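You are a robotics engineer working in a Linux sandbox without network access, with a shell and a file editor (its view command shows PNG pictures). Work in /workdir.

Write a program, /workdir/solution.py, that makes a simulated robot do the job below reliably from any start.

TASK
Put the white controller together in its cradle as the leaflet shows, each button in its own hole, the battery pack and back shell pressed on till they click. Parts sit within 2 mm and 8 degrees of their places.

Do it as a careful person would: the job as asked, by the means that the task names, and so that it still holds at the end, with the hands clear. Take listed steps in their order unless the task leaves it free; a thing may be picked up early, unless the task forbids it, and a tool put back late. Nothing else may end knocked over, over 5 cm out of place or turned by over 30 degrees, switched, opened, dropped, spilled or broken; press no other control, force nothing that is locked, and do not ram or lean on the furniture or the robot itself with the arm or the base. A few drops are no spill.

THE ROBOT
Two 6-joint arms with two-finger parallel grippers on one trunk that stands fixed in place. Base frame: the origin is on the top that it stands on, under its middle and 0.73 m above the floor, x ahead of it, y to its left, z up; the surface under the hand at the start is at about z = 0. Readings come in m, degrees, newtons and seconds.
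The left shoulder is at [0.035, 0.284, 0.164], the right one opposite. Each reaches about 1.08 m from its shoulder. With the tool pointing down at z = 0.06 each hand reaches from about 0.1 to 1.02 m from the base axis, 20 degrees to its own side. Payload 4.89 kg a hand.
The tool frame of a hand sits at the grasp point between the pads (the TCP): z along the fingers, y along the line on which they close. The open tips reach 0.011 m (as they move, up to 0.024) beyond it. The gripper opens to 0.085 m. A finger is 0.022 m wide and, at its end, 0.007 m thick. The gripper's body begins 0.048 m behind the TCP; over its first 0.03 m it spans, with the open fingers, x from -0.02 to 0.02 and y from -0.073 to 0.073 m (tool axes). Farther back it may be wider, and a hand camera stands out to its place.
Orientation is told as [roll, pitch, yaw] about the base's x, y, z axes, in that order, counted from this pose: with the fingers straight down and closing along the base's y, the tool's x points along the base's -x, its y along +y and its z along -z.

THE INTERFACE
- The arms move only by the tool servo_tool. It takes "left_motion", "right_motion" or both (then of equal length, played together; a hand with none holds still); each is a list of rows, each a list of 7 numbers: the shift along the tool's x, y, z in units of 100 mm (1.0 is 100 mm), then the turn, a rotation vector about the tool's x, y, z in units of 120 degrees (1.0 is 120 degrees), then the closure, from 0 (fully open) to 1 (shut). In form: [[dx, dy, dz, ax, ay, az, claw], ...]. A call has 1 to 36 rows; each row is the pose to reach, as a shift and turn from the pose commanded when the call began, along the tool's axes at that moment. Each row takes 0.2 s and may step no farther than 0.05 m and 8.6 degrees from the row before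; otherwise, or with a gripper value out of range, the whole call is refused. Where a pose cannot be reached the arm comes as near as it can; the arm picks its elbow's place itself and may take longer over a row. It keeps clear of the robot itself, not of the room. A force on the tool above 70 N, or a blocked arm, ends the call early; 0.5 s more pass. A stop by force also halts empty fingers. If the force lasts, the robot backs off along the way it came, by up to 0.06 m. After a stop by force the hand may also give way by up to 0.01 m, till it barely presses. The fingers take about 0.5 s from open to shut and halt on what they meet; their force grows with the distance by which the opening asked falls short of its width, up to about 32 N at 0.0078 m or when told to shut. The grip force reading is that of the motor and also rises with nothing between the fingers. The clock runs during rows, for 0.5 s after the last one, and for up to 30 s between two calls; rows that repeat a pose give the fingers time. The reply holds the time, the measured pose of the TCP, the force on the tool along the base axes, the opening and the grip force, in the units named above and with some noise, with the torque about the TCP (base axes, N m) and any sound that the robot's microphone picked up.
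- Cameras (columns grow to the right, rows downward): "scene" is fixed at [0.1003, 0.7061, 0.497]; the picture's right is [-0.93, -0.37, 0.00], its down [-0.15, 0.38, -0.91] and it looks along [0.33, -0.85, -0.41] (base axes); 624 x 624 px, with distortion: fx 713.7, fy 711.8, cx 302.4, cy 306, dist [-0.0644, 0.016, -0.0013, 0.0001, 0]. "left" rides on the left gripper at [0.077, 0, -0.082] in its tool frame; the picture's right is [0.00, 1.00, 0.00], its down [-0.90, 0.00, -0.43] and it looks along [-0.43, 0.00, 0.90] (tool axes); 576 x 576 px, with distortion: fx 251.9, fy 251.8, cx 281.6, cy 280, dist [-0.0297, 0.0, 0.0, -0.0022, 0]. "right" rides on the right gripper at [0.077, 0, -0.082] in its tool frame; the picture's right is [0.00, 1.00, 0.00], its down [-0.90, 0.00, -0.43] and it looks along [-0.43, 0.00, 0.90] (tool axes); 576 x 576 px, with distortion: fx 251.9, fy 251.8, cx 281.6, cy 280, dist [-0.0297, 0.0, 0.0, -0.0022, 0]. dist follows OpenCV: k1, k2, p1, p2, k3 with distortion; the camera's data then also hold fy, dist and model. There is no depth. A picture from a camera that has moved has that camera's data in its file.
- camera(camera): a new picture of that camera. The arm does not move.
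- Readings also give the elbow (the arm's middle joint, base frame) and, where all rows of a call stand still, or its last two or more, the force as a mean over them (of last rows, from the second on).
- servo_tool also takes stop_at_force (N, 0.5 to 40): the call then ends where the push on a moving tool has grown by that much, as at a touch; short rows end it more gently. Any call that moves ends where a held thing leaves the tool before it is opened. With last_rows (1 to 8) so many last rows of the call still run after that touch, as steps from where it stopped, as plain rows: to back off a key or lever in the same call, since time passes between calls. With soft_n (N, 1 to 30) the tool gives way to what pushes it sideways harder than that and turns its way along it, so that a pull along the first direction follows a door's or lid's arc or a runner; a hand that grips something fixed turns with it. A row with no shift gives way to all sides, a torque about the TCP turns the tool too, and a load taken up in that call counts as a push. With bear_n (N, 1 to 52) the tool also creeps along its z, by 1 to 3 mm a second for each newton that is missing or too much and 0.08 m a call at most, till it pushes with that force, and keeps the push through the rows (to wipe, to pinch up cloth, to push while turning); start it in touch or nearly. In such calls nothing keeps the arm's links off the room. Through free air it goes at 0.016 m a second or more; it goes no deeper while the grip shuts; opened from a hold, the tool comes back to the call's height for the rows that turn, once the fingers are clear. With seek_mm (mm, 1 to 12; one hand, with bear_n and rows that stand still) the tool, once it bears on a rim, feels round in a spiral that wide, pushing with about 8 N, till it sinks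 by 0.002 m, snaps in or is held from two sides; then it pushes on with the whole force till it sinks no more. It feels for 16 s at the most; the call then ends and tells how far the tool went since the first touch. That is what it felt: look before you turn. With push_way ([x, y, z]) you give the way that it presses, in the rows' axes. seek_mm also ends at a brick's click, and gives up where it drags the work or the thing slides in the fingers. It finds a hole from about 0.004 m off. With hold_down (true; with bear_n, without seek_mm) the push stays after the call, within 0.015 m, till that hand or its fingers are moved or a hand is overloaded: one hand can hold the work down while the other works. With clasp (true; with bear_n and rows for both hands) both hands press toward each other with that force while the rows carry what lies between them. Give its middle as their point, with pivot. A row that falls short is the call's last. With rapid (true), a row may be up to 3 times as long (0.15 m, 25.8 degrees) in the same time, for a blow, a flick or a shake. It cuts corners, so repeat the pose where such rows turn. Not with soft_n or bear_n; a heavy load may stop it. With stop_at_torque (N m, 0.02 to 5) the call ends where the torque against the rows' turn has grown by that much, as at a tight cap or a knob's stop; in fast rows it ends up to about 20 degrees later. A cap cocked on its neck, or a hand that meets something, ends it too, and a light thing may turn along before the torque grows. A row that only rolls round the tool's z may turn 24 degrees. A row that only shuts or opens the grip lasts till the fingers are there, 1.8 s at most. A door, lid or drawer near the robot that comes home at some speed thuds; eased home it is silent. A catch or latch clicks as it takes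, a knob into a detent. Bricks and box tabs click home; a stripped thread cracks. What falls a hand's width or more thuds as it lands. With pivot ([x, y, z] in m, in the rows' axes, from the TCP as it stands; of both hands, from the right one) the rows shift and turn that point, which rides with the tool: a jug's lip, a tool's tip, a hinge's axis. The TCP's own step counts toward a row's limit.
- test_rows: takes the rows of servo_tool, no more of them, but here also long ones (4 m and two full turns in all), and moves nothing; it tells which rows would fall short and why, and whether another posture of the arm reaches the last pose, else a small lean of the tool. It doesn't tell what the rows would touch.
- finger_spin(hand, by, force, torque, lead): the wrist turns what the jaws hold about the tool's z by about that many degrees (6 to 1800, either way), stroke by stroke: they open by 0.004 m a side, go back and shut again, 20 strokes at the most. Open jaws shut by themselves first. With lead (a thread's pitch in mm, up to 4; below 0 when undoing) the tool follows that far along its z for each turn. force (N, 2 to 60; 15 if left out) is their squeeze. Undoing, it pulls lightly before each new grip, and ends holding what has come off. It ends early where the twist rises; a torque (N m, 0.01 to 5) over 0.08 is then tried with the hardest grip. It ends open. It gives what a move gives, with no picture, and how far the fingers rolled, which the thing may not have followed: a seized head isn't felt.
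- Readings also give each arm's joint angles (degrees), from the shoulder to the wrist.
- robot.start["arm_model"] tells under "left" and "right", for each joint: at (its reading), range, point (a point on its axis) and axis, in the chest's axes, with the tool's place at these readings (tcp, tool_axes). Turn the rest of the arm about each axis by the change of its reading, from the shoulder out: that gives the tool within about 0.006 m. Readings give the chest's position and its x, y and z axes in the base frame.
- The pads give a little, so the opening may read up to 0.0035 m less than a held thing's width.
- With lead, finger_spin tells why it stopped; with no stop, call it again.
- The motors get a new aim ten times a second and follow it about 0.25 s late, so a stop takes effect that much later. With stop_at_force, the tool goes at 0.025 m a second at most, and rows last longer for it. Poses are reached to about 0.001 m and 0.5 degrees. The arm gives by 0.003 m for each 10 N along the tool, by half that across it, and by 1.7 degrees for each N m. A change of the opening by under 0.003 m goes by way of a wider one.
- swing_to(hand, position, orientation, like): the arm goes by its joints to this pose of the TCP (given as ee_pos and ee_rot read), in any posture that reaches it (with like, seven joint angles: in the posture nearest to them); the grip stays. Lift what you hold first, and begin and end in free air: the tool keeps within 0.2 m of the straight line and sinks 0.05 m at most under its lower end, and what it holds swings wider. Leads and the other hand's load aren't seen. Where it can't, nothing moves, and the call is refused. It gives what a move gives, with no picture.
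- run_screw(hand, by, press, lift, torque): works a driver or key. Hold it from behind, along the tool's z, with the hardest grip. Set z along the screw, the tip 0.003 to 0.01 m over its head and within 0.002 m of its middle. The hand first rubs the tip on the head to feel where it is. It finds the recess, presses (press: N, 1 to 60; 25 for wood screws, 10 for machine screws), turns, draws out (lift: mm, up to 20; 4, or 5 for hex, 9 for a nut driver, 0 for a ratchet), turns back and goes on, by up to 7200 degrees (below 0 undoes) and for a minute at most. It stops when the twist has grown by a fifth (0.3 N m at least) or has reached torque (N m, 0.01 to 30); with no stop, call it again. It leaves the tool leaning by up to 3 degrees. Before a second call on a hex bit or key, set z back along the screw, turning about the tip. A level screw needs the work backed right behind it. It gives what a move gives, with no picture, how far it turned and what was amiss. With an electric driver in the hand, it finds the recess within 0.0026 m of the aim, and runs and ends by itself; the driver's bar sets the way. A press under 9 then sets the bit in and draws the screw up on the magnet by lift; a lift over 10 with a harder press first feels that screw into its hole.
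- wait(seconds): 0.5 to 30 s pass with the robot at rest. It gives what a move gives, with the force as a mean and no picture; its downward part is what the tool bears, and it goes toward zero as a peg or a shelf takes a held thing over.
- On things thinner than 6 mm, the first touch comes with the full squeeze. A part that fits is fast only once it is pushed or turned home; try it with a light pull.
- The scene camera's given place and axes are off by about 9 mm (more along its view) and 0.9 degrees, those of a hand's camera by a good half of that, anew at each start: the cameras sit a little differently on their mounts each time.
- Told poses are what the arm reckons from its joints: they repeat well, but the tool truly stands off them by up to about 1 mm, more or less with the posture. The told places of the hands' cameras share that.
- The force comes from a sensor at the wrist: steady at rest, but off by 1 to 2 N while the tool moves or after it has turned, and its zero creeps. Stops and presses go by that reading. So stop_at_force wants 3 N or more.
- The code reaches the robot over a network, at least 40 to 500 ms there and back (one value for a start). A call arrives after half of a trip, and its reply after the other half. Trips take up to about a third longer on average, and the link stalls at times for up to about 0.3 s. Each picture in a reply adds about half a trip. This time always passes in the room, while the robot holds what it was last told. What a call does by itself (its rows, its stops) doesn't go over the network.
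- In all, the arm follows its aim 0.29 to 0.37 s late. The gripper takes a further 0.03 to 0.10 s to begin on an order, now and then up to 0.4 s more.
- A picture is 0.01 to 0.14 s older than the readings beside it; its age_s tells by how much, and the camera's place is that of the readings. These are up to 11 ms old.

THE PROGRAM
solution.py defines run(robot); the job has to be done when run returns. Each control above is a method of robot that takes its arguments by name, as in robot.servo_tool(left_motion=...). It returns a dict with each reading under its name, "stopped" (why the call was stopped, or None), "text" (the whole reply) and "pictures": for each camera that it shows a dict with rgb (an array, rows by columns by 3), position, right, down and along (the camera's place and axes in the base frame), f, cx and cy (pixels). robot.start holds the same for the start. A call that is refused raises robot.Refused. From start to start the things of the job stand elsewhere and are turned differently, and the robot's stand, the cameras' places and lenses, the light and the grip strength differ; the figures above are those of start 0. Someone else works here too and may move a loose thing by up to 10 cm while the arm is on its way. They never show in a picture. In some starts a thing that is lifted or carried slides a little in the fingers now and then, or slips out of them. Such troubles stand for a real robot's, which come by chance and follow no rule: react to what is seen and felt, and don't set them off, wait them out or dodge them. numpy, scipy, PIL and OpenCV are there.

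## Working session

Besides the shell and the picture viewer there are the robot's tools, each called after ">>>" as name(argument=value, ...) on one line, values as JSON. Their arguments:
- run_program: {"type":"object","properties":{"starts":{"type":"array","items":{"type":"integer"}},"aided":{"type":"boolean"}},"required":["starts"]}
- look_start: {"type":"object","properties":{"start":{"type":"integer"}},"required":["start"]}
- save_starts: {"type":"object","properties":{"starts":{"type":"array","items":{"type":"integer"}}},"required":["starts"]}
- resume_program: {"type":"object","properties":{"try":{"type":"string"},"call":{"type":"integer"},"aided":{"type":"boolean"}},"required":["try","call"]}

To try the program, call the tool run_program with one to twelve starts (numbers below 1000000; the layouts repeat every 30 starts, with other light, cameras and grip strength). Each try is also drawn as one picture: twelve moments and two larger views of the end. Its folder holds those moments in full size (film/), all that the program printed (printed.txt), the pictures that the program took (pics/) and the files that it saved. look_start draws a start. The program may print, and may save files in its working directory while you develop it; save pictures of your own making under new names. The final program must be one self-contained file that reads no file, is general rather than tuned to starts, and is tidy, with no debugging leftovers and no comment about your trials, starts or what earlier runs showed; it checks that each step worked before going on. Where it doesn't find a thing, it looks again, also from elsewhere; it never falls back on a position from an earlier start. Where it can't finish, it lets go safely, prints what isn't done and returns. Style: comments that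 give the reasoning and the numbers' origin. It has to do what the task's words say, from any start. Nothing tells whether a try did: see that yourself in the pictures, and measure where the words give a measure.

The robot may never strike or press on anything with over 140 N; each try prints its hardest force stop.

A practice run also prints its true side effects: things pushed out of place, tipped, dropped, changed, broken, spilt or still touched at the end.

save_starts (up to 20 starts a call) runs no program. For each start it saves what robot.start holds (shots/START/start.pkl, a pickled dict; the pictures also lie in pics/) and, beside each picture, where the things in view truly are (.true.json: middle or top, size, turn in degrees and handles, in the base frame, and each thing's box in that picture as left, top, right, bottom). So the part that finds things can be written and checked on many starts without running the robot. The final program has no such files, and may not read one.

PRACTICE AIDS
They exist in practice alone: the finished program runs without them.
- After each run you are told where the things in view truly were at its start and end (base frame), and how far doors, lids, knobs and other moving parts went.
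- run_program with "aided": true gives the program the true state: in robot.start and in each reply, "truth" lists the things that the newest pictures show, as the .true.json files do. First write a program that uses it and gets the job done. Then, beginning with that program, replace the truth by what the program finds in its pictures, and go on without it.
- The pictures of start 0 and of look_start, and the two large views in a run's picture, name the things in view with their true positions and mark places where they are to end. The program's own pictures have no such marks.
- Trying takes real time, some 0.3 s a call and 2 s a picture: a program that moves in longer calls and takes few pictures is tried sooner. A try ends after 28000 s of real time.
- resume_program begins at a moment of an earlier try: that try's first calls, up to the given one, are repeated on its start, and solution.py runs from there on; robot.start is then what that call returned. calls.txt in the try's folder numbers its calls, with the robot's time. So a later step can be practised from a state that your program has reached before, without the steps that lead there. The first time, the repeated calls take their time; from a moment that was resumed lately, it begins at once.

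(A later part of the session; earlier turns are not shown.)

```bash
cd /workdir/src; cat m8_plan.py; cat m2_kin.py
```

```text
# ------------------------------------------------------------------------ planning

@dataclass
class Stance:
    """Where a hand stands to take or to let go a part, and how wide its fingers may open there."""

    cost: float
    arm: Arm = None
    tool: np.ndarray = None
    opening: float = 0.0
    width: float = 0.0


@dataclass
class Site:
    """Poses of a part that are all as good, what stands round them, and how the hand may meet it there."""

    poses: np.ndarray
    relief: Relief
    lean: float = 56.0
    drop: float = 0.0  # how far above them it may be let go
    seat: int = None
    tried: tuple = ()  # (arm, tool pose) that are better not used again
    grazing: bool = False  # whether the fingers may graze what stands round it


class Planner:
    """Chooses grips, and places to put parts."""

    # From roomy to tight: the gap beside an open finger, the margin round it, and what that costs.
    FITS = ((6.0, 2.0, 0.0), (3.5, 1.0, 0.8), (2.0, 0.5, 2.5))
    # A part sits in the fingers up to 1.5 mm from where it was planned. Then the hand may stand
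    # higher by as much, and the fingers may open less and graze a neighbour.
    LEEWAY, GRAZING = 1.5, (1.2, -1.0, 5.0)
    AWKWARD = 11.0  # rather than take a part at this cost, it is first moved to a free place

    def __init__(self, rig):
        self.arms, self.space = rig.arms, rig.space

    def stances(self, arm, grip, site, limit=np.inf, leeway=0.0):
        """The best stance at a site for each of a grip's tool poses; it may be higher by the leeway."""
        best = [Stance(np.inf)] * len(grip.tools)
        first = site.poses @ grip.tools[0]
        lean = arccos(-first[:, 2, 2])
        costs = (lean / 18) ** 1.5 + 8 * abs(first[:, 2, 1])
        for each, tool in site.tried[-3:]:
            costs += (each is arm) * (0.5 + 1.5 * (angle_between(first, tool) < 25))
        if site.drop:  # a hand's camera on the other arm's side keeps that arm from looking on
            costs += np.maximum(0, first[:, 1, 0] * arm.mirror[1, 1]) + 0.5 * arm.foreign(site.poses[0, :3, 3])
        ks = np.flatnonzero((lean < site.lean + 4 * leeway) & (costs < limit))
        ks = ks[self.space.usable(arm, first[ks])]
        ks = ks[self.space.slack(arm, shift(z=Space.CLEAR) @ first[ks]) > 5]  # the hand comes and goes from above
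        costs[ks] += 0.3 * arm.effort(first[ks])
        if leeway:  # it was just measured in the hand; turning away would call for measuring again
            costs += 0.5 * (angle_between(first, arm.pose) > 10)
        for k in ks[np.argsort(costs[ks])]:
            tools = site.poses[k] @ grip.tools
            for gap, margin, price in (*self.FITS, self.GRAZING) if leeway or site.grazing else self.FITS:
                js = np.flatnonzero([stance.cost > costs[k] + price for stance in best])
                shut, wide = gripper(round(grip.width)), gripper(round(grip.width + 2 * gap))
                raised = np.zeros(len(tools))
                for points, aside, under in ((wide.fingers.corners, margin, 0.7), (wide.finger_points, margin, 0.7),
                                             (shut.finger_points, margin, 0.7), (wide.body_points, 6.0, 3.0)):
                    raised[js] = np.maximum(raised[js], under - site.relief.room(tools[js], points, aside))
                    js = js[raised[js] <= site.drop + leeway]
                for j in js:
                    cost = costs[k] + price + 0.8 * raised[j]
                    if cost < best[j].cost:
                        best[j] = Stance(cost, arm, shift(z=raised[j]) @ tools[j], grip.width + 2 * gap, grip.width)
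        return best

    @staticmethod
    def free_places(part, relief):
        """On each half of the work board, a new place to stand a part with room for the hand round it."""
        radius, height = part.kind.solid.radius, relief.height[::8, ::8] * Relief.STEP
        xy = np.stack(np.indices(height.shape), -1) * 8 * Relief.CELL + Relief.LOW
        inside = np.minimum(xy - BOARD.corners[0, :2], BOARD.corners[-1, :2] - xy).min(-1)
        room = cv2.distanceTransform((height < BOARD_TOP + 0.1).astype(np.uint8), cv2.DIST_L2, 5) * 8 * Relief.CELL
        for side in (1, -1):
            merit = np.minimum(room - radius, 35) - 0.1 * norm(xy - (0, 190 * side), axis=-1)
            merit[(inside < min(radius + 15, 70)) | (room < radius) | (xy[..., 1] * side < 100)] = -np.inf
            merit -= 30 * (norm(xy - part.last_seen[:2], axis=-1) < 40)
            if merit.max() > -np.inf:
                yield xy.reshape(-1, 2)[merit.argmax()]

    def turnable(self, poses):
        """Of a lying part's poses, those in which a hand can lean to the side of its top, to stand it up next."""
        good = poses[:, 2, 2] > 0.9
        for arm, half in product(self.arms, (0, 180)) if not good.all() else ():
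            hand = turn("y", 50) @ turn("z", half) @ TOOL_DOWN @ shift(z=-tip_reach(0))
            good |= self.space.usable(arm, np.array(
                [shift(*T[:3, 3]) @ turn("z", np.degrees(np.arctan2(T[1, 2], T[0, 2]))) @ hand for T in poses]))
        return poses[good] if good.any() else poses

    def sites(self, part, pose, relief, due):
        """Yields where to take a part, as lists of sites: to a seat, else upright onto the board, else any way."""
        kind = part.kind
        if due:
            filled = [other.seat for other in self.space.parts if other.kind is kind and other is not part]
            yield [Site(T @ kind.alike, relief, 26.0, kind.drop, k) for k, T in enumerate(kind.seats) if k not in filled]
        places = list(self.free_places(part, relief))
        rests = [(kind.all_round(tilt, side, 30), 2.0 if tilt else 1.0) for tilt, side in [(0, 0), *kind.rests] if tilt <= 90]
        # From upside down the hand cannot lean that far: the part is let go aslant, and topples onto its side.
        rests += [(kind.all_round(tilt, side, 30), 3.0) for tilt in (110, 130) for side in kind.sides
                  if tilt < arccos(pose[2, 2]) - 15]
        # A part that has slid deep into the fingers can only be let fall for the last mm, as it is.
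        as_it_is = np.array([turn("z", yaw) @ shift(*-pose[:3, 3]) @ pose for yaw in range(0, 360, 30)])
        for turned, drop in [*rests, (as_it_is, 20.0)]:
            turned = ((turned @ shift(*-kind.solid.middle))[:, None] @ kind.alike).reshape(-1, 4, 4)
            height = BOARD_TOP - placed(turned[0], kind.solid.corners)[:, 2].min()
            yield [Site(self.turnable(shift(*place, height) @ turned), relief, drop=drop) for place in places]

    def plan(self, part, due, grazing=False):
        """How to take a part so that it can be put where it is best wanted; None if there is no room for the fingers."""
        if self.space.covered(part) and part.setbacks < 3:
            return None
        relief = self.space.relief(part)
        here, awkward = Site(part.pose @ part.kind.alike, relief, tried=part.tried, grazing=grazing), []
        if not any(take.arm for arm, grip in product(self.arms, part.kind.grips) for take in self.stances(arm, grip, here)):
            return None
        for sites in self.sites(part, part.pose, relief, due):
            take = self.best_take(part, here, sites)
            if take.cost < self.AWKWARD + part.moves:  # if moving it doesn't help, it has to do
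                return take
            awkward.append(take)
        return next((take for take in awkward if take.arm), None)

    def best_take(self, part, here, sites):
        """The stance for the cheapest of all ways to take a part and put it at one of the sites."""
        least, choice = np.inf, Stance(np.inf)
        for arm, grip in product(sorted(self.arms, key=lambda arm: arm.foreign(part.middle)),
                                 sorted(part.kind.grips, key=lambda grip: grip.tools[0, 2, 2])):
            limit = least - arm.foreign(part.middle) - grip.costs[0]
            takes = self.stances(arm, grip, here, limit)
            limit -= min(take.cost for take in takes) if np.isfinite(limit) else 0
            for site in sites if any(take.arm for take in takes) else ():
                for take, put, cost in zip(takes, self.stances(arm, grip, site, limit), grip.costs):
                    if (total := take.cost + put.cost + cost + arm.foreign(part.middle)) < least:
                        least, choice = total, replace(take, cost=take.cost + cost)
                        trace_plan(choice, put, cost, site)
        return choice

    def neighbours(self, part):
        """The loose parts that may be in the way of the fingers, the nearest first."""
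        gaps = {other: other.kind.solid.distance(placed(inv(other.pose) @ part.pose, part.kind.skin)).min()
                for other in self.space.parts if other is not part and other.pose is not None and other.seat is None}
        return sorted((other for other in gaps if gaps[other] < 25), key=gaps.get)

    def drags(self, part, relief):
        """Motions that would help a part: into a seat if it is nearly there, or else to where it has more room."""
        kind = part.kind
        for seat in kind.seats:
            distance, angle = kind.apart(part.pose, seat)
            if distance < 6 and angle < 25:
                # The turn that lays its x axis along the seat's, in the nearest of the ways that are alike.
                period = 360 / kind.turns
                yaw = period / 2 - (np.degrees(np.arctan2(part.pose[1, 0], part.pose[0, 0])) + period / 2) % period
                return [twist(np.r_[kind.middle(seat) - part.middle, 0, 0, yaw], part.middle)]
        ways = np.array([point_of(turn("z", yaw), (1, 0, 0)) for yaw in range(0, 360, 30)])
        around = np.vstack([(kind.solid.radius + gap) * ways for gap in (-3, 1, 5, 9, 13)]) + part.middle

        def crowding(way):
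            rooms = relief.room(np.array([shift(*far * way) @ part.pose for far in (0, 3, 6, 9)]), kind.skin, -0.5)
            return np.clip(relief.under(around + 12 * way, 2.0) - part.middle[2] + 4, 0, 8).mean() + rooms[0] - rooms.mean()

        return [shift(*14 * way) for way in sorted(ways, key=crowding)[:5]]

    def nudge(self, part):
        """How to draw a part along with the shut fingers on its top: a stance and a motion, or None."""
        relief, own, hand = self.space.relief(part), Relief([(part.kind.solid, part.pose)]), gripper(0)
        choices = spread((165, 12), (24, 3), (12, 7), (9, 7))
        tools = np.array([shift(*part.middle) @ turn("z", yaw) @ shift(x, y) @ turn("y", lean) @ TOOL_DOWN
                          @ shift(z=-tip_reach(0)) for yaw, lean, x, y in choices])
        tools[:, 2, 3] -= own.room(tools, hand.finger_points, 0.0)
        # The fingers must bear well inside its outline, where it is high and level.
        bear = (own.room(tools, hand.finger_points, -1.5) < 0.6) & (point_of(tools, (0, 0, tip_reach(0)))[:, 2] > part.middle[2])
        tools, costs = tools[bear], abs(choices[bear]) @ (0, 0.05, 0.1, 0.1)
        for motion, arm in product(self.drags(part, relief), sorted(self.arms, key=lambda arm: arm.foreign(part.middle))):
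            room = np.min([relief.room(T @ tools, points, margin) for T in (np.eye(4), *line(np.eye(4), motion, 7.0))
                           for points, margin in ((hand.finger_points, 1.0), (hand.body_points, 6.0))], 0)
            if len(ks := np.flatnonzero((room > 1.0) & self.space.usable(arm, tools))):
                k = ks[np.argmin(costs[ks] - 0.5 * room[ks].clip(0, 3) + 0.3 * arm.effort(tools[ks]))]
                return Stance(costs[k], arm, tools[k]), motion
        return None

    def best_put(self, arm, sites):
        grip = Grip(arm.gap, inv(arm.load.in_hand)[None], [0.0])
        return min(((self.stances(arm, grip, site, leeway=self.LEEWAY)[0], site) for site in sites),
                   key=lambda pair: pair[0].cost, default=(Stance(np.inf), None))


# -------------------------------------------------------------------------- arms

OPEN = 85
TOOL_DOWN = np.diag([-1.0, 1.0, -1.0, 1.0])
MIRROR = np.diag([1.0, -1.0, 1.0, 1.0])
# Link lengths, from the joints' points in robot.start["arm_model"].
SHOULDER_Z, UPPER_ARM, FOREARM, WRIST_SIDE, WRIST_OUT, WRIST_TO_TCP = 164, 425, 392, 134, 100, 242
# The joints' ranges less a margin. The fifth is also kept 25 degrees from where the
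# wrist is singular, as the arm would swing round fast there.
JOINT_LOW = np.array([-165, -90, 8, -60, 25, -170])
JOINT_HIGH = np.array([165, 105, 157, 265, 155, 170])
# The hand camera on its mount, as given; each is calibrated from there.
CAMERA_MOUNT = shift(77, 0, -82) @ turn("y", -25.5) @ turn("z", 90)


def chain(a, b, radius, count):
    """Balls (x, y, z, radius) that fill a link from a to b."""
    a, b = np.asarray(a, float)[..., None, :], np.asarray(b, float)[..., None, :]
    centres = a + (b - a) * np.linspace(0, 1, count)[:, None]
    return np.concatenate([centres, np.full_like(centres[..., :1], radius)], -1)


def ball_gap(A, B):
    """The least gap between two sets of balls, for each posture."""
    a, b = A[..., :3], B[..., :3]
    square = (a * a).sum(-1)[..., None] + (b * b).sum(-1)[..., None, :] - 2 * a @ b.swapaxes(-1, -2)
    return (np.sqrt(np.maximum(square, 0)) - A[..., 3:] - B[..., None, :, 3]).min((-1, -2))


# The trunk between the arms, in the base frame: foot, bracket and mast.
TRUNK = np.vstack([chain((0, 0, 0), (0, 0, 25), 52, 2), chain((-100, 0, 98), (62, 0, 98), 28, 7),
                   chain((0, 0, 60), (-115, 0, 550), 26, 18)])


class Arm:
    """One arm's readings and kinematics. All poses are in the work frame."""

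    def __init__(self, side, start):
        self.side = side
        self.mirror = MIRROR if side == "left" else np.eye(4)  # the left arm mirrors the right
        x, y, _ = np.array(start["arm_model"][side]["point"][0]) * 1000
        self.shoulder = np.array([x, -abs(y), SHOULDER_Z])
        self.frame = np.eye(4)  # the work frame in this arm's own reckoning
        self.mount = CAMERA_MOUNT
        self.white = np.full(3, 180.0)  # how its camera shows the shell's plastic
        self.opening = OPEN  # what the fingers were last told
        self.load = None  # the part in the hand
        self.other = None
        self.read(start)

    def read(self, reply):
        self.told = shift(*np.array(reply[self.side + "_ee_pos"]) * 1000)
        self.told[:3, :3] = Rotation.from_euler("xyz", reply[self.side + "_ee_rot"], degrees=True).as_matrix()
        self.told = self.told @ TOOL_DOWN
        self.gap = reply[self.side + "_finger_gap"] * 1000
        self.force = np.array(reply[self.side + "_contact_force"])

    @property
    def pose(self):
        return inv(self.frame) @ self.told

    @property
    def hand(self):
        return gripper(int(np.clip(round(self.gap), 0, OPEN)))

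    def joints(self, poses):
        """Joint angles for tool poses, elbow up; NaN where there are none."""
        T = self.mirror @ self.frame @ poses
        x, z = T[..., :3, 0], T[..., :3, 2]
        wrist = T[..., :3, 3] - WRIST_TO_TCP * z - self.shoulder
        with np.errstate(invalid="ignore"):
            pan = np.arctan2(wrist[..., 1], wrist[..., 0]) - np.arcsin(WRIST_SIDE / norm(wrist[..., :2], axis=-1))
            ahead = np.stack([np.cos(pan), np.sin(pan), 0 * pan], -1)
            aside = np.cross((0, 0, 1), ahead)
            out = unit(np.cross(z, aside))
            end = wrist - WRIST_OUT * out
            far, high = (end * ahead).sum(-1), end[..., 2]
            elbow = np.arccos((far ** 2 + high ** 2 - UPPER_ARM ** 2 - FOREARM ** 2) / (2 * UPPER_ARM * FOREARM))
            lift = np.arctan2(far, high) - np.arctan2(FOREARM * np.sin(elbow), UPPER_ARM + FOREARM * np.cos(elbow))
            bend = np.arctan2(out[..., 2], (out * ahead).sum(-1)) + lift + elbow
            swivel = np.arccos((z * aside).sum(-1))
            roll = np.arctan2((x * np.cross(out, z)).sum(-1), -(x * out).sum(-1))
        return np.degrees(np.stack([pan, lift, elbow, bend, swivel, roll], -1))

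    def balls(self, poses):
        """Balls round the foot, the long links, the wrist and the hand, as wide as the robot keeps clear."""
        pan, lift, elbow = np.moveaxis(np.radians(self.joints(poses))[..., :3, None], -2, 0)
        T = self.mirror @ self.frame @ poses
        up = np.array([0.0, 0.0, 1.0])
        ahead = np.concatenate([np.cos(pan), np.sin(pan), 0 * pan], -1)
        aside = np.cross(up, ahead)
        a = self.shoulder + 0 * ahead
        b = a + UPPER_ARM * (np.sin(lift) * ahead + np.cos(lift) * up)
        c = b + FOREARM * (np.sin(lift + elbow) * ahead + np.cos(lift + elbow) * up)
        wrist = point_of(T, (0, 0, -WRIST_TO_TCP))

        def on_tool(p, q, radius, count):
            return chain(point_of(T, p), point_of(T, q), radius, count)

        groups = ([chain(a * (1, 1, 0), a * (1, 1, 0.2), 78, 2), chain(a * (1, 1, 0.5), a, 64, 3)],
                  [chain(a, a + 145 * aside, 82, 5), chain(a + 138 * aside, b + 138 * aside, 64, 12),
                   chain(b + 145 * aside, b, 64, 4), chain(b + 7 * aside, c + 7 * aside, 46, 12)],
                  [chain(c - 10 * aside, c + WRIST_SIDE * aside, 46, 5), chain(c + WRIST_SIDE * aside, wrist, 47, 4)],
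                  [on_tool((0, 0, -255), (0, 0, -85), 44, 6), on_tool((0, -52, -62), (0, 52, -62), 26, 4),
                   on_tool((0, -45, -12), (0, 45, -12), 26, 4), on_tool((55, 0, -120), (84, 0, -100), 28, 2)])
        back = inv(self.frame) @ self.mirror
        groups = [np.concatenate(group, -2) for group in groups]
        return [np.concatenate([placed(back, g[..., :3]), g[..., 3:]], -1) for g in groups]

    def gap_to_other(self, poses, other_pose):
        return ball_gap(np.concatenate(self.balls(poses)[1:], -2), np.concatenate(self.other.balls(other_pose)))

    def sweep(self, start, goal):
        """Poses along the straight line, with the last joint turning evenly so that it stays in range."""
        roll = self.joints(np.array([start, goal]))[:, 5]
        axis = np.cross(start[:3, 2], goal[:3, 2])
        step = np.r_[goal[:3, 3] - start[:3, 3], unit(axis) * arccos(start[:3, 2] @ goal[:3, 2])]
        shares = np.arange(1, 13) / 12
        poses = np.array([twist(step * s, start[:3, 3]) @ start for s in shares])
        return self.rolled(poses, roll[0] + shares * (roll[1] - roll[0]))

    def rolled(self, poses, rolls):
        """The poses with the last joint at these angles; None if one is out of reach."""
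        spins = (rolls - self.joints(poses)[:, 5]) * self.mirror[1, 1]
        return None if np.isnan(spins).any() else [T @ turn("z", spin) for T, spin in zip(poses, spins)]

    def rests(self):
        """Poses out of the other arm's way: beside the board, or high above it."""
        return [inv(self.frame) @ self.mirror @ shift(*self.shoulder[:2]) @ turn("z", pan)
                @ shift(far, WRIST_SIDE, high) @ self.mirror @ TOOL_DOWN
                for pan, far, high in ((0, 290, 200), (0, 330, 540), (35, 290, 640))]

    def foreign(self, point):
        """A cost for reaching over to the other arm's side."""
        return float(np.clip(point_of(self.mirror @ self.frame, point)[1] / 60, 0, 4))

    def effort(self, poses, start=None):
        """Roughly the seconds that it takes to get to each pose."""
        start = self.pose if start is None else start
        roll = abs(self.joints(poses)[..., 5] - self.joints(start)[..., 5])
        return np.maximum(norm(poses[..., :3, 3] - start[..., :3, 3], axis=-1) / 200,
                          np.maximum(roll, angle_between(poses, start)) / 40)


def paced(poses, step, angle=8.0):
    """Rows at an even pace along a way through poses; the first pose is left out."""
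    poses = np.array(poses)
    cost = np.maximum(norm(np.diff(poses[:, :3, 3], axis=0), axis=1) / step,
                      angle_between(poses[1:], poses[:-1]) / angle) + 1e-6
    total = np.r_[0, np.cumsum(cost)]
    rows = []
    for s in np.linspace(0, total[-1], int(np.ceil(total[-1])) + 1)[1:]:
        k = min(np.searchsorted(total, s), len(cost)) - 1
        share = (s - total[k]) / cost[k]
        rows.append(twist(difference(poses[k + 1], poses[k]) * share, poses[k, :3, 3]) @ poses[k])
    return np.array(rows)


# -------------------------------------------------------------------- free space

class Relief:
    """The height of what stands on the table, in steps of 0.01 mm on a 0.5 mm grid."""

    CELL, STEP = 0.5, 0.01
    LOW, HIGH = np.array([-330, -560]), np.array([450, 560])

    def __init__(self, bodies=(), under=None):
        shape = ((self.HIGH - self.LOW) / self.CELL).astype(int)
        self.height = np.zeros(shape, np.uint16) if under is None else under.height.copy()
        self.grown = {}
        for solid, T in bodies:
            for piece, faces in zip(solid.pieces, solid.faces):
                self._raise(placed(T, piece), faces @ inv(T))

    def _cells(self, points):
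        cells = np.rint((points[..., :2] - self.LOW) / self.CELL).astype(np.int32)
        return np.clip(cells, 0, np.array(self.height.shape) - 1)

    def _raise(self, corners, faces):
        cells = self._cells(corners)
        low, high = cells.min(0), cells.max(0) + 1
        cover = np.zeros(high - low, np.uint8)
        cv2.fillConvexPoly(cover, cv2.convexHull((cells - low)[:, ::-1].astype(np.int32)), 1)
        x, y = (np.arange(low[k], high[k]) * self.CELL + self.LOW[k] for k in (0, 1))
        top = np.full(cover.shape, corners[:, 2].max())
        for a, b, c, d in faces[faces[:, 2] > 0.2]:
            top = np.minimum(top, -(a * x[:, None] + b * y + d) / c)
        patch = self.height[low[0]:high[0], low[1]:high[1]]
        np.maximum(patch, (top.clip(0) / self.STEP).round().astype(np.uint16) * cover, out=patch)

    def under(self, points, margin=0.0):
        """The greatest height within the margin of each point; for a margin below 0, the least."""
        if margin not in self.grown:
            size = 2 * round(abs(margin) / self.CELL) + 1
            around = cv2.getStructuringElement(cv2.MORPH_ELLIPSE if margin < 10 else cv2.MORPH_RECT, (size, size))
            self.grown[margin] = (cv2.erode if margin < 0 else cv2.dilate)(self.height, around)
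        cells = self._cells(points)
        return self.grown[margin][cells[..., 0], cells[..., 1]] * self.STEP

    def room(self, poses, points, margin):
        """For each pose, how far the points could sink before one meets something."""
        rooms = [np.zeros(0)]
        for k in range(0, len(poses), 200):
            at = placed(poses[k:k + 200], points)
            rooms.append((at[..., 2] - self.under(at, margin)).min(-1))
        return np.concatenate(rooms)


class Space:
    """Where the arms may go. The robot keeps clear of itself but not of the room."""

    CLEAR = 54.0  # no loose part reaches this high, wherever it may have been put
    ROOMY = 12.0
    WALLS = (400.0, 620.0)  # how far the bench's corner leaves room ahead and to the right

    def __init__(self):
        self.parts = []
        self.furnish(None)

    def furnish(self, leaflet, board=np.eye(4)):
        """Sets up what stays where it is, given two poses; with None, nothing of it has been found yet."""
        self.leaflet, self.board = leaflet, board
        shell = [(solid, np.eye(4)) for solid in (SHELL_FLOOR, SHELL_RIBS, SHELL_WALLS)]
        self.fixtures = [] if leaflet is None else [(BOARD, board), (HOLDERS, board), (LEAFLET, leaflet), *shell]
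        self.fixed = Relief(self.fixtures)
        self.skyline = self.skyline_of = None

    def bodies(self, but=()):
        return [(part.kind.solid, part.pose) for part in self.parts if part not in but and part.pose is not None]

    def relief(self, *but):
        return Relief(self.bodies(but), self.fixed)

    def covered(self, part):
        """Whether another part lies over this one."""
        points = placed(part.pose, part.kind.skin)
        over = self.relief(part).under(points, -1.0)
        own = Relief([(part.kind.solid, part.pose)], self.fixed).under(points, 1.0)
        return (over > own + 1).sum() > 3

    def screens(self, *but):
        """All that may hide something, as (solid, pose, grown by)."""
        return [(*fixture, -0.4) for fixture in self.fixtures] + [(*body, 0.0) for body in self.bodies(but)]

    def slack(self, arm, poses):
        """For each pose, the links' least gap to the room and the robot; below 0 if out of reach."""
        q = arm.joints(poses)
        slack = np.nan_to_num(self.ROOMY + 3 * np.minimum(q - JOINT_LOW, JOINT_HIGH - q).min(-1), nan=-99.0)
        good = slack > 0
        if good.any():
            foot, links, wrist, hand = arm.balls(poses[good])
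            moving = np.concatenate([links, wrist, hand], 1)
            trunk = np.c_[placed(inv(arm.frame), TRUNK[:, :3]), TRUNK[:, 3]]
            upper = np.concatenate([links[:, 8:], wrist, hand[:, :4]], 1)  # the relief sees to the rest
            gaps = [slack[good], ball_gap(hand, np.concatenate([foot, links], 1)), ball_gap(moving, trunk),
                    ball_gap(wrist, np.concatenate([foot, links[:, :17]], 1)),
                    (upper[..., 2] - upper[..., 3]).min(1) - self.CLEAR]
            if self.leaflet is not None:
                gaps += [(LEAFLET.distance(placed(inv(self.leaflet), upper[..., :3])) - upper[..., 3]).min(1),
                         self.WALLS[0] - (moving[..., 0] + moving[..., 3]).max(1),
                         self.WALLS[1] + (moving[..., 1] - moving[..., 3]).min(1)]
            slack[good] = np.min(gaps, 0)
        return slack

    def usable(self, arm, poses, others=None):
        """Whether each pose is well in reach, with the other arm in one of the given poses or at rest."""
        good = self.slack(arm, poses) > self.ROOMY
        if good.any():
            gaps = [arm.gap_to_other(poses[good], rest) for rest in others or arm.other.rests()]
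            good[good] = np.max(gaps, 0) > self.ROOMY + 3
        return good

    def aloft(self, poses, points, margin=6.0):
        """How far the points stay above all that is known and all that may lie about."""
        tall = [(solid, T) for solid, T in self.bodies() if placed(T, solid.corners)[:, 2].max() > self.CLEAR - 3]
        if self.skyline_of != (key := [T.tobytes() for _, T in tall]):
            self.skyline, self.skyline_of = Relief(tall, self.fixed), key
        lowest = (poses[:, 2, :3] @ points.T).min(1) + poses[:, 2, 3]
        return np.minimum(self.skyline.room(poses, points, margin) - 4, lowest - self.CLEAR)

    def ways(self, arm, goal, points, other_pose):
        """Yields ways through free air, the lowest and most direct first."""
        ends = np.array([arm.pose, goal])
        # An end that is a little tight itself must not rule out every way.
        height = min(0.0, self.aloft(ends, points).min()) - 0.5
        slack = min(5.0, self.slack(arm, ends).min() - 1)
        gaps = arm.gap_to_other(ends, other_pose)
        apart = min(self.ROOMY, gaps.min() - 1)
        for stops in self._detours(arm, *ends) if gaps[1] > -8 else ():
            stops = [ends[0], *stops, goal]
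            legs = [arm.sweep(a, b) for a, b in zip(stops, stops[1:])]
            if all(legs):
                way = [ends[0]] + [T for leg in legs for T in leg]
                probe = paced(way, 12.0, 6.0)
                if (self.slack(arm, probe).min() >= slack and self.aloft(probe, points).min() >= height
                        and arm.gap_to_other(probe, other_pose).min() >= apart):
                    yield way

    @staticmethod
    def _detours(arm, start, goal):
        yield []
        for lift in (12, 30, 70, 140):
            top = min(start[2, 3], goal[2, 3]) + lift
            yield [shift(z=top - T[2, 3]) @ T for T in (start, goal) if T[2, 3] < top]
        # Otherwise the hand is turned, upright, at a place with more room.
        random = np.random.default_rng(0)
        rolls = arm.joints(np.array([start, goal]))[:, 5]
        for _ in range(25):
            share = random.uniform(0.2, 1.0)
            roomy = point_of(inv(arm.frame) @ arm.mirror, random.uniform((230, -220, 120), (360, 0, 300)))
            stops = np.array([shift(*(T[:3, 3] + share * (roomy - T[:3, 3]))) @ TOOL_DOWN for T in (start, goal)])
            stops = arm.rolled(stops, rolls)
            if stops:
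                yield stops
```

```bash
cd /workdir/src; cat m4_view.py
```

```text
# ---------------------------------------------------------------------- pictures

class View:
    """A hand camera's picture, and where the camera and both hands stood."""

    def __init__(self, arm, picture):
        self.arm = arm
        self.told = arm.told
        self.hands = [(each, each.told, each.hand) for each in (arm, arm.other)]
        self.rgb = np.asarray(picture["rgb"], np.float32)
        self.size = np.array(self.rgb.shape[1::-1])
        self.focal = np.array([picture["f"], picture.get("fy", picture["f"])])
        self.centre = np.array([picture["cx"], picture["cy"]])
        self.dist = np.array(picture.get("dist", np.zeros(5)), float)
        self.likenesses = {}
        self.backdrop = None
        self.reckon()

    def reckon(self):
        """Puts the camera where the arm's readings and the calibration say that it was."""
        self.pose = inv(self.arm.frame) @ self.told @ self.arm.mount

    def renewed(self):
        """The view, worked out anew after a calibration."""
        self.reckon()
        self.likenesses.clear()
        for name in ("tones", "behind_hands"):
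            vars(self).pop(name, None)
        return self

    @property
    def eye(self):
        return self.pose[:3, 3]

    def project(self, points):
        c = (points - self.eye) @ self.pose[:3, :3]
        xy = c[..., :2] / np.maximum(c[..., 2:], 1.0)
        xy = xy / np.maximum(1, norm(xy, axis=-1, keepdims=True) / 20)
        x, y = np.clip(xy[..., 0], -1.5, 1.5), np.clip(xy[..., 1], -1.5, 1.5)  # the lens model ends with the picture
        k1, k2, p1, p2, k3 = self.dist
        r2 = x * x + y * y
        skew = np.stack([2 * p1 * x * y + p2 * (r2 + 2 * x * x), p1 * (r2 + 2 * y * y) + 2 * p2 * x * y], -1)
        return (xy * (1 + r2 * (k1 + r2 * (k2 + r2 * k3)))[..., None] + skew) * self.focal + self.centre

    def rays(self, pixels):
        K = np.array([[self.focal[0], 0, self.centre[0]], [0, self.focal[1], self.centre[1]], [0, 0, 1]])
        xy = cv2.undistortPoints(np.asarray(pixels, float).reshape(-1, 1, 2), K, self.dist)[:, 0]
        return unit(np.c_[xy, np.ones(len(xy))] @ self.pose[:3, :3].T)

    def hand_screens(self, grow=1.5):
        return [(hand.in_sight, inv(arm.frame) @ told, grow) for arm, told, hand in self.hands]

    def shows(self, points, screens=()):
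        """Which points are in the picture and behind neither a hand nor a screen (solid, pose, grown by)."""
        pixels = self.project(points)
        seen = ((pixels > 4) & (pixels < self.size - 5)).all(1)
        for solid, T, grow in [*self.hand_screens(), *screens]:
            back = inv(T)
            eye, local = point_of(back, self.eye), placed(back, points)
            miss = norm(np.cross(unit(local - eye), solid.middle - eye), axis=1)
            near = seen & (miss < solid.radius + 2 * max(grow, 0))
            if near.any():
                seen[near] = ~solid.hides(eye, local[near], grow)
        return seen

    def cover(self, solid, T):
        """The pixels that a solid takes up."""
        mask = np.zeros(self.rgb.shape[:2], np.uint8)
        for piece in solid.pieces:
            corners = placed(T, piece)
            if self.depth(corners).max() > 5:
                outline = cv2.convexHull(np.rint(self.project(corners) * 16).astype(np.int32))
                cv2.fillConvexPoly(mask, outline, 1, shift=4)
        return mask

    def depth(self, points):
        return (points - self.eye) @ self.pose[:3, 2]

    @cached_property
    def behind_hands(self):
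        return grown(sum(self.cover(solid, T) for solid, T, _ in self.hand_screens()), 4)

    @cached_property
    def tones(self):
        """Hue, saturation and level, from logarithms, so that shade changes the level alone."""
        light = np.log(cv2.GaussianBlur(self.rgb, (0, 0), 0.8) / self.arm.white + 0.03).astype(np.float32)
        red, blue = light[..., 0] - light[..., 1], light[..., 2] - light[..., 1]
        return np.degrees(np.arctan2(blue, red)), np.hypot(red, blue), light.max(2)

    def likeness(self, colour):
        """From 0 to 1, how well each pixel lies within a colour's ranges."""
        if colour not in self.likenesses:
            hue, saturation, level = self.tones
            hues, saturations, levels = colour
            hue = (hue - np.mean(hues) + 180) % 360 - 180 + np.mean(hues)
            inside = [np.minimum(value - low, high - value) / soft for value, (low, high), soft
                      in ((hue, hues, 10), (saturation, saturations, 0.12), (level, levels, 0.4))]
            self.likenesses[colour] = (255 * np.clip(np.min(inside, 0) + 0.5, 0, 1)).astype(np.uint8)
        return self.likenesses[colour] / np.float32(255)

    def slopes(self, points, normals):
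        """Pixels along each normal for a mm that its point moves, in x, y and z."""
        moved = self.project(points[:, None] + 0.01 * np.eye(3)) - self.project(points)[:, None]
        return (moved * normals[:, None]).sum(-1) / 0.01

    def normals(self, points, along, towards):
        """Pixels of edge points, and the edges' normals in the picture, on the side given."""
        pixels = self.project(points)
        normals = unit((self.project(points + 0.05 * along) - pixels)[:, ::-1] * (1, -1))
        side = ((self.project(points + 0.05 * towards) - pixels) * normals).sum(1, keepdims=True)
        return pixels, np.where(side < 0, -normals, normals)


def grown(mask, pixels):
    return cv2.dilate(mask.astype(np.uint8), np.ones((2 * pixels + 1,) * 2, np.uint8)) > 0


def sample(image, pixels):
    pixels = np.asarray(pixels, np.float32)
    return cv2.remap(image, pixels[..., 0], pixels[..., 1], cv2.INTER_LINEAR, borderMode=cv2.BORDER_REPLICATE)


def steps_across(image, pixels, normals, reach):
    """The picture's change over 1.5 pixels at each half pixel along the normals, and those offsets."""
    offsets = np.arange(-reach - 1.25, reach + 1.3, 0.5)
    profile = sample(image, pixels[:, None] + normals[:, None] * offsets[:, None])
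    return profile[:, 3:] - profile[:, :-3], offsets[3:] - 0.75


def best_step(strength, offsets, reach, suits=1.0):
    """Where each row's strongest peak lies, near and suitable ones preferred, and how strong it is."""
    a, b, c = strength[:, :-2], strength[:, 1:-1], strength[:, 2:]
    peaks = np.where((b > a) & (b >= c), (strength * suits)[:, 1:-1], 0)
    k = (peaks * np.exp(-(offsets[1:-1] / reach) ** 2)).argmax(1)
    a, b, c, peak = (v[np.arange(len(k)), k] for v in (a, b, c, peaks))
    return offsets[k + 1] + np.clip(0.25 * (a - c) / np.minimum(a - 2 * b + c, -1e-6), -0.5, 0.5), peak


def pixel_moves(slopes, levers):
    """Pixels along each edge point's normal for a mm of shift and a degree of turn."""
    return np.c_[slopes, np.radians(np.cross(levers, slopes))]


def solve_edges(moves, offsets, weights, scale, stiffness, pull):
    """The shift and turn that lay edge points on the edges found, with stray ones discounted.

    A spring of the given stiffness draws the answer towards `pull`. Also gives the
    information matrix of the edges alone.
    """
    step = np.zeros(6)
    for loose in (2.5, 1.5, 1.0):
        w = weights / (1 + ((offsets - moves @ step) / (scale * loose)) ** 2) ** 2
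        information = moves.T @ (moves * w[:, None])
        step = np.linalg.solve(information + stiffness, moves.T @ (w * offsets) + stiffness @ pull)
    return step, information


# ---------------------------------------------------- the front shell as a gauge

def shell_edges():
    """Points on the shell's crisp edges, the edges' directions, and the side on which each is white."""
    rows = []

    def straight(a, b, z, white):
        n = max(2, round(norm(b - a) / 2.5))
        for share in (np.arange(n) + 0.8) / (n + 0.6):
            rows.append(((*(a + share * (b - a)), z), (*unit(b - a), 0), (*white, 0)))

    def circle(at, radius, z):
        for angle in np.arange(0, 2 * np.pi, 2.0 / radius):
            out = np.array([np.cos(angle), np.sin(angle)])
            rows.append(((*(at + radius * out), z), (-out[1], out[0], 0), (*out, 0)))

    for a, b in wall_runs():
        inner = inward(a, b)
        straight(a, b, RIM, inner)
        straight(a, b, 30.0, inner)
        straight(a + WALL * inner, b + WALL * inner, RIM, -inner)
    for hole in BUTTON_HOLES.values():
        circle(hole, 5.1, 35.9)
    for hole in STICK_HOLES:
        circle(hole, 9.4, 34.3)
    quarter = np.array([12 - 4.4j, 12 + 4.4j, 4.4 + 4.4j])
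    cross = np.concatenate([quarter * 1j ** k for k in range(4)])
    cross = np.c_[cross.real, cross.imag] + CROSS_HOLE
    for a, b in zip(cross, np.roll(cross, -1, 0)):
        straight(a, b, 35.1, -inward(a, b))
    return np.array(rows).transpose(1, 0, 2)


SHELL_EDGES = shell_edges()


def slide_onto(view, at, along, white, slack):
    """Moves the camera by the shift, of up to so many mm, that suits the edges best."""
    slope = np.dstack(np.gradient(cv2.GaussianBlur(view.rgb.mean(2), (0, 0), 1.3))[::-1])
    _, normals = view.normals(at, along, white)
    shifts = np.array(list(product(np.arange(-slack, slack + 1, 2.0), repeat=3)))
    rises = (sample(slope, view.project(at[:, None] - shifts)) * normals[:, None]).sum(-1)
    view.pose = shift(*shifts[np.tanh(rises / 6).sum(0).argmax()]) @ view.pose


def gauge(view, slack, screens=()):
    """Corrects the camera's pose so that the shell's edges fit; gives the share that do, and their information.

    `slack` is how many mm, and tenths of a degree, the pose may be off beforehand.
    """
    start, share, information = view.pose, 0.0, np.zeros((6, 6))
    at, _, white = SHELL_EDGES
    facing = ((view.eye - at) * white).sum(1) < -10  # a wall's lower edge shows from outside only
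    at, along, white = SHELL_EDGES[:, view.shows(at, [(SHELL_WALLS, np.eye(4), -0.3), *screens])
                                   & (facing | (at[:, 2] > 31))]
    if len(at) < 60:
        return share, information
    if slack > 2:
        slide_onto(view, at[::4], along[::4], white[::4], slack)
    stiffness = 0.5 * np.diag(np.repeat([slack, slack / 10], 3) ** -2.0)
    for reach in (6, 5, 4, 3, 3, 2.5, 2.5, 2.5) if slack > 2 else (3, 2.5, 2.5):
        pixels, normals = view.normals(at, along, white)
        change, offsets = steps_across(view.rgb, pixels, normals, reach)
        offset, strength = best_step(change.mean(-1), offsets, reach)
        step, information = solve_edges(pixel_moves(-view.slopes(at, normals), at - view.eye), offset, strength > 5,
                                        reach / 2, stiffness, difference(start, view.pose))
        view.pose = twist(step, view.eye) @ view.pose
        share = ((abs(offset) < 1) & (strength > 5)).mean()
    return share, information


def from_above(view, image, low, high, cell, z):
    """The picture laid on the plane at this height: rows along x, columns along y."""
    x, y = np.meshgrid(*(np.arange(low[k], high[k], cell) for k in (0, 1)), indexing="ij")
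    return sample(image, view.project(np.stack([x, y, 0 * x + z], -1)))


def spot_shell(view):
    """The front shell's pose in the arm's own frame, and the share of its edges that were seen there."""
    cell, low, half = 3.0, np.array([0, -450]), 38
    white = from_above(view, view.rgb.min(2), low, (650, 450), cell, 42.0)
    matches = []
    for yaw in range(0, 360, 6):
        pattern = np.zeros((2 * half + 1, 2 * half + 1), np.float32)
        outline, holes = ((np.array(xy) @ turn("z", yaw)[:2, :2].T / cell + half)[:, ::-1].round().astype(np.int32)
                          for xy in (OUTLINE, STICK_HOLES + [CROSS_HOLE]))
        cv2.fillPoly(pattern, [outline], 1.0)
        for hole in holes:
            cv2.circle(pattern, hole.tolist(), 3, -1.0, -1)  # these tell it from the back shell
        _, score, _, corner = cv2.minMaxLoc(cv2.matchTemplate(white, pattern, cv2.TM_CCOEFF_NORMED))
        matches.append((score, yaw, *(low + (np.array(corner[::-1]) + half) * cell)))
    camera, best = view.pose, (0.0, None)
    for _, yaw, x, y in sorted(matches)[-8:]:
        view.pose = inv(shift(x, y) @ turn("z", yaw)) @ camera
        share, _ = gauge(view, 8.0)
        if share > best[0]:
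            best = share, flattened(view.arm.frame @ camera @ inv(view.pose), RIM)
    view.pose = camera
    return best


def calibrate(arm, sightings):
    """Finds the camera's mount and the shell's place from (gauged view, information)."""
    wander = np.diag(np.repeat([0.2, 0.05], 3) ** 2)  # of the true tool about the told one, from pose to pose
    roots = [np.linalg.cholesky(inv(wander + 0.2 * inv(information + 1e-6 * np.eye(6)))).T
             for _, information in sightings]
    frame = arm.frame

    def model(p):
        return CAMERA_MOUNT @ twist(p[:6]), frame @ shift(*p[6:9]) @ turn("z", p[9])

    def misfit(p):
        mount, shell = model(p)
        misses = [root @ difference(inv(shell) @ view.told @ mount, view.pose)
                  for root, (view, _) in zip(roots, sightings)]
        return np.concatenate([*misses, p[:3] / 5.0, p[3:6] / 0.6, [shell[2, 3] / 1.5]])

    fit = least_squares(misfit, np.zeros(10), loss="soft_l1", f_scale=2.0)
    arm.mount, arm.frame = model(fit.x)


def white_of(views):
    """The colour of the shell's well lit inside, in views that were gauged on it."""
    whites = []
    for view in views:
        pixels = view.rgb[(view.cover(SHELL_FLOOR, np.eye(4)) > 0) & ~view.behind_hands]
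        if len(pixels) > 500:
            low, high = np.percentile(pixels[:, 1], (55, 85))
            whites.append(pixels[(pixels[:, 1] >= low) & (pixels[:, 1] <= high)].mean(0))
    return np.mean(whites or [views[0].arm.white], 0)
```

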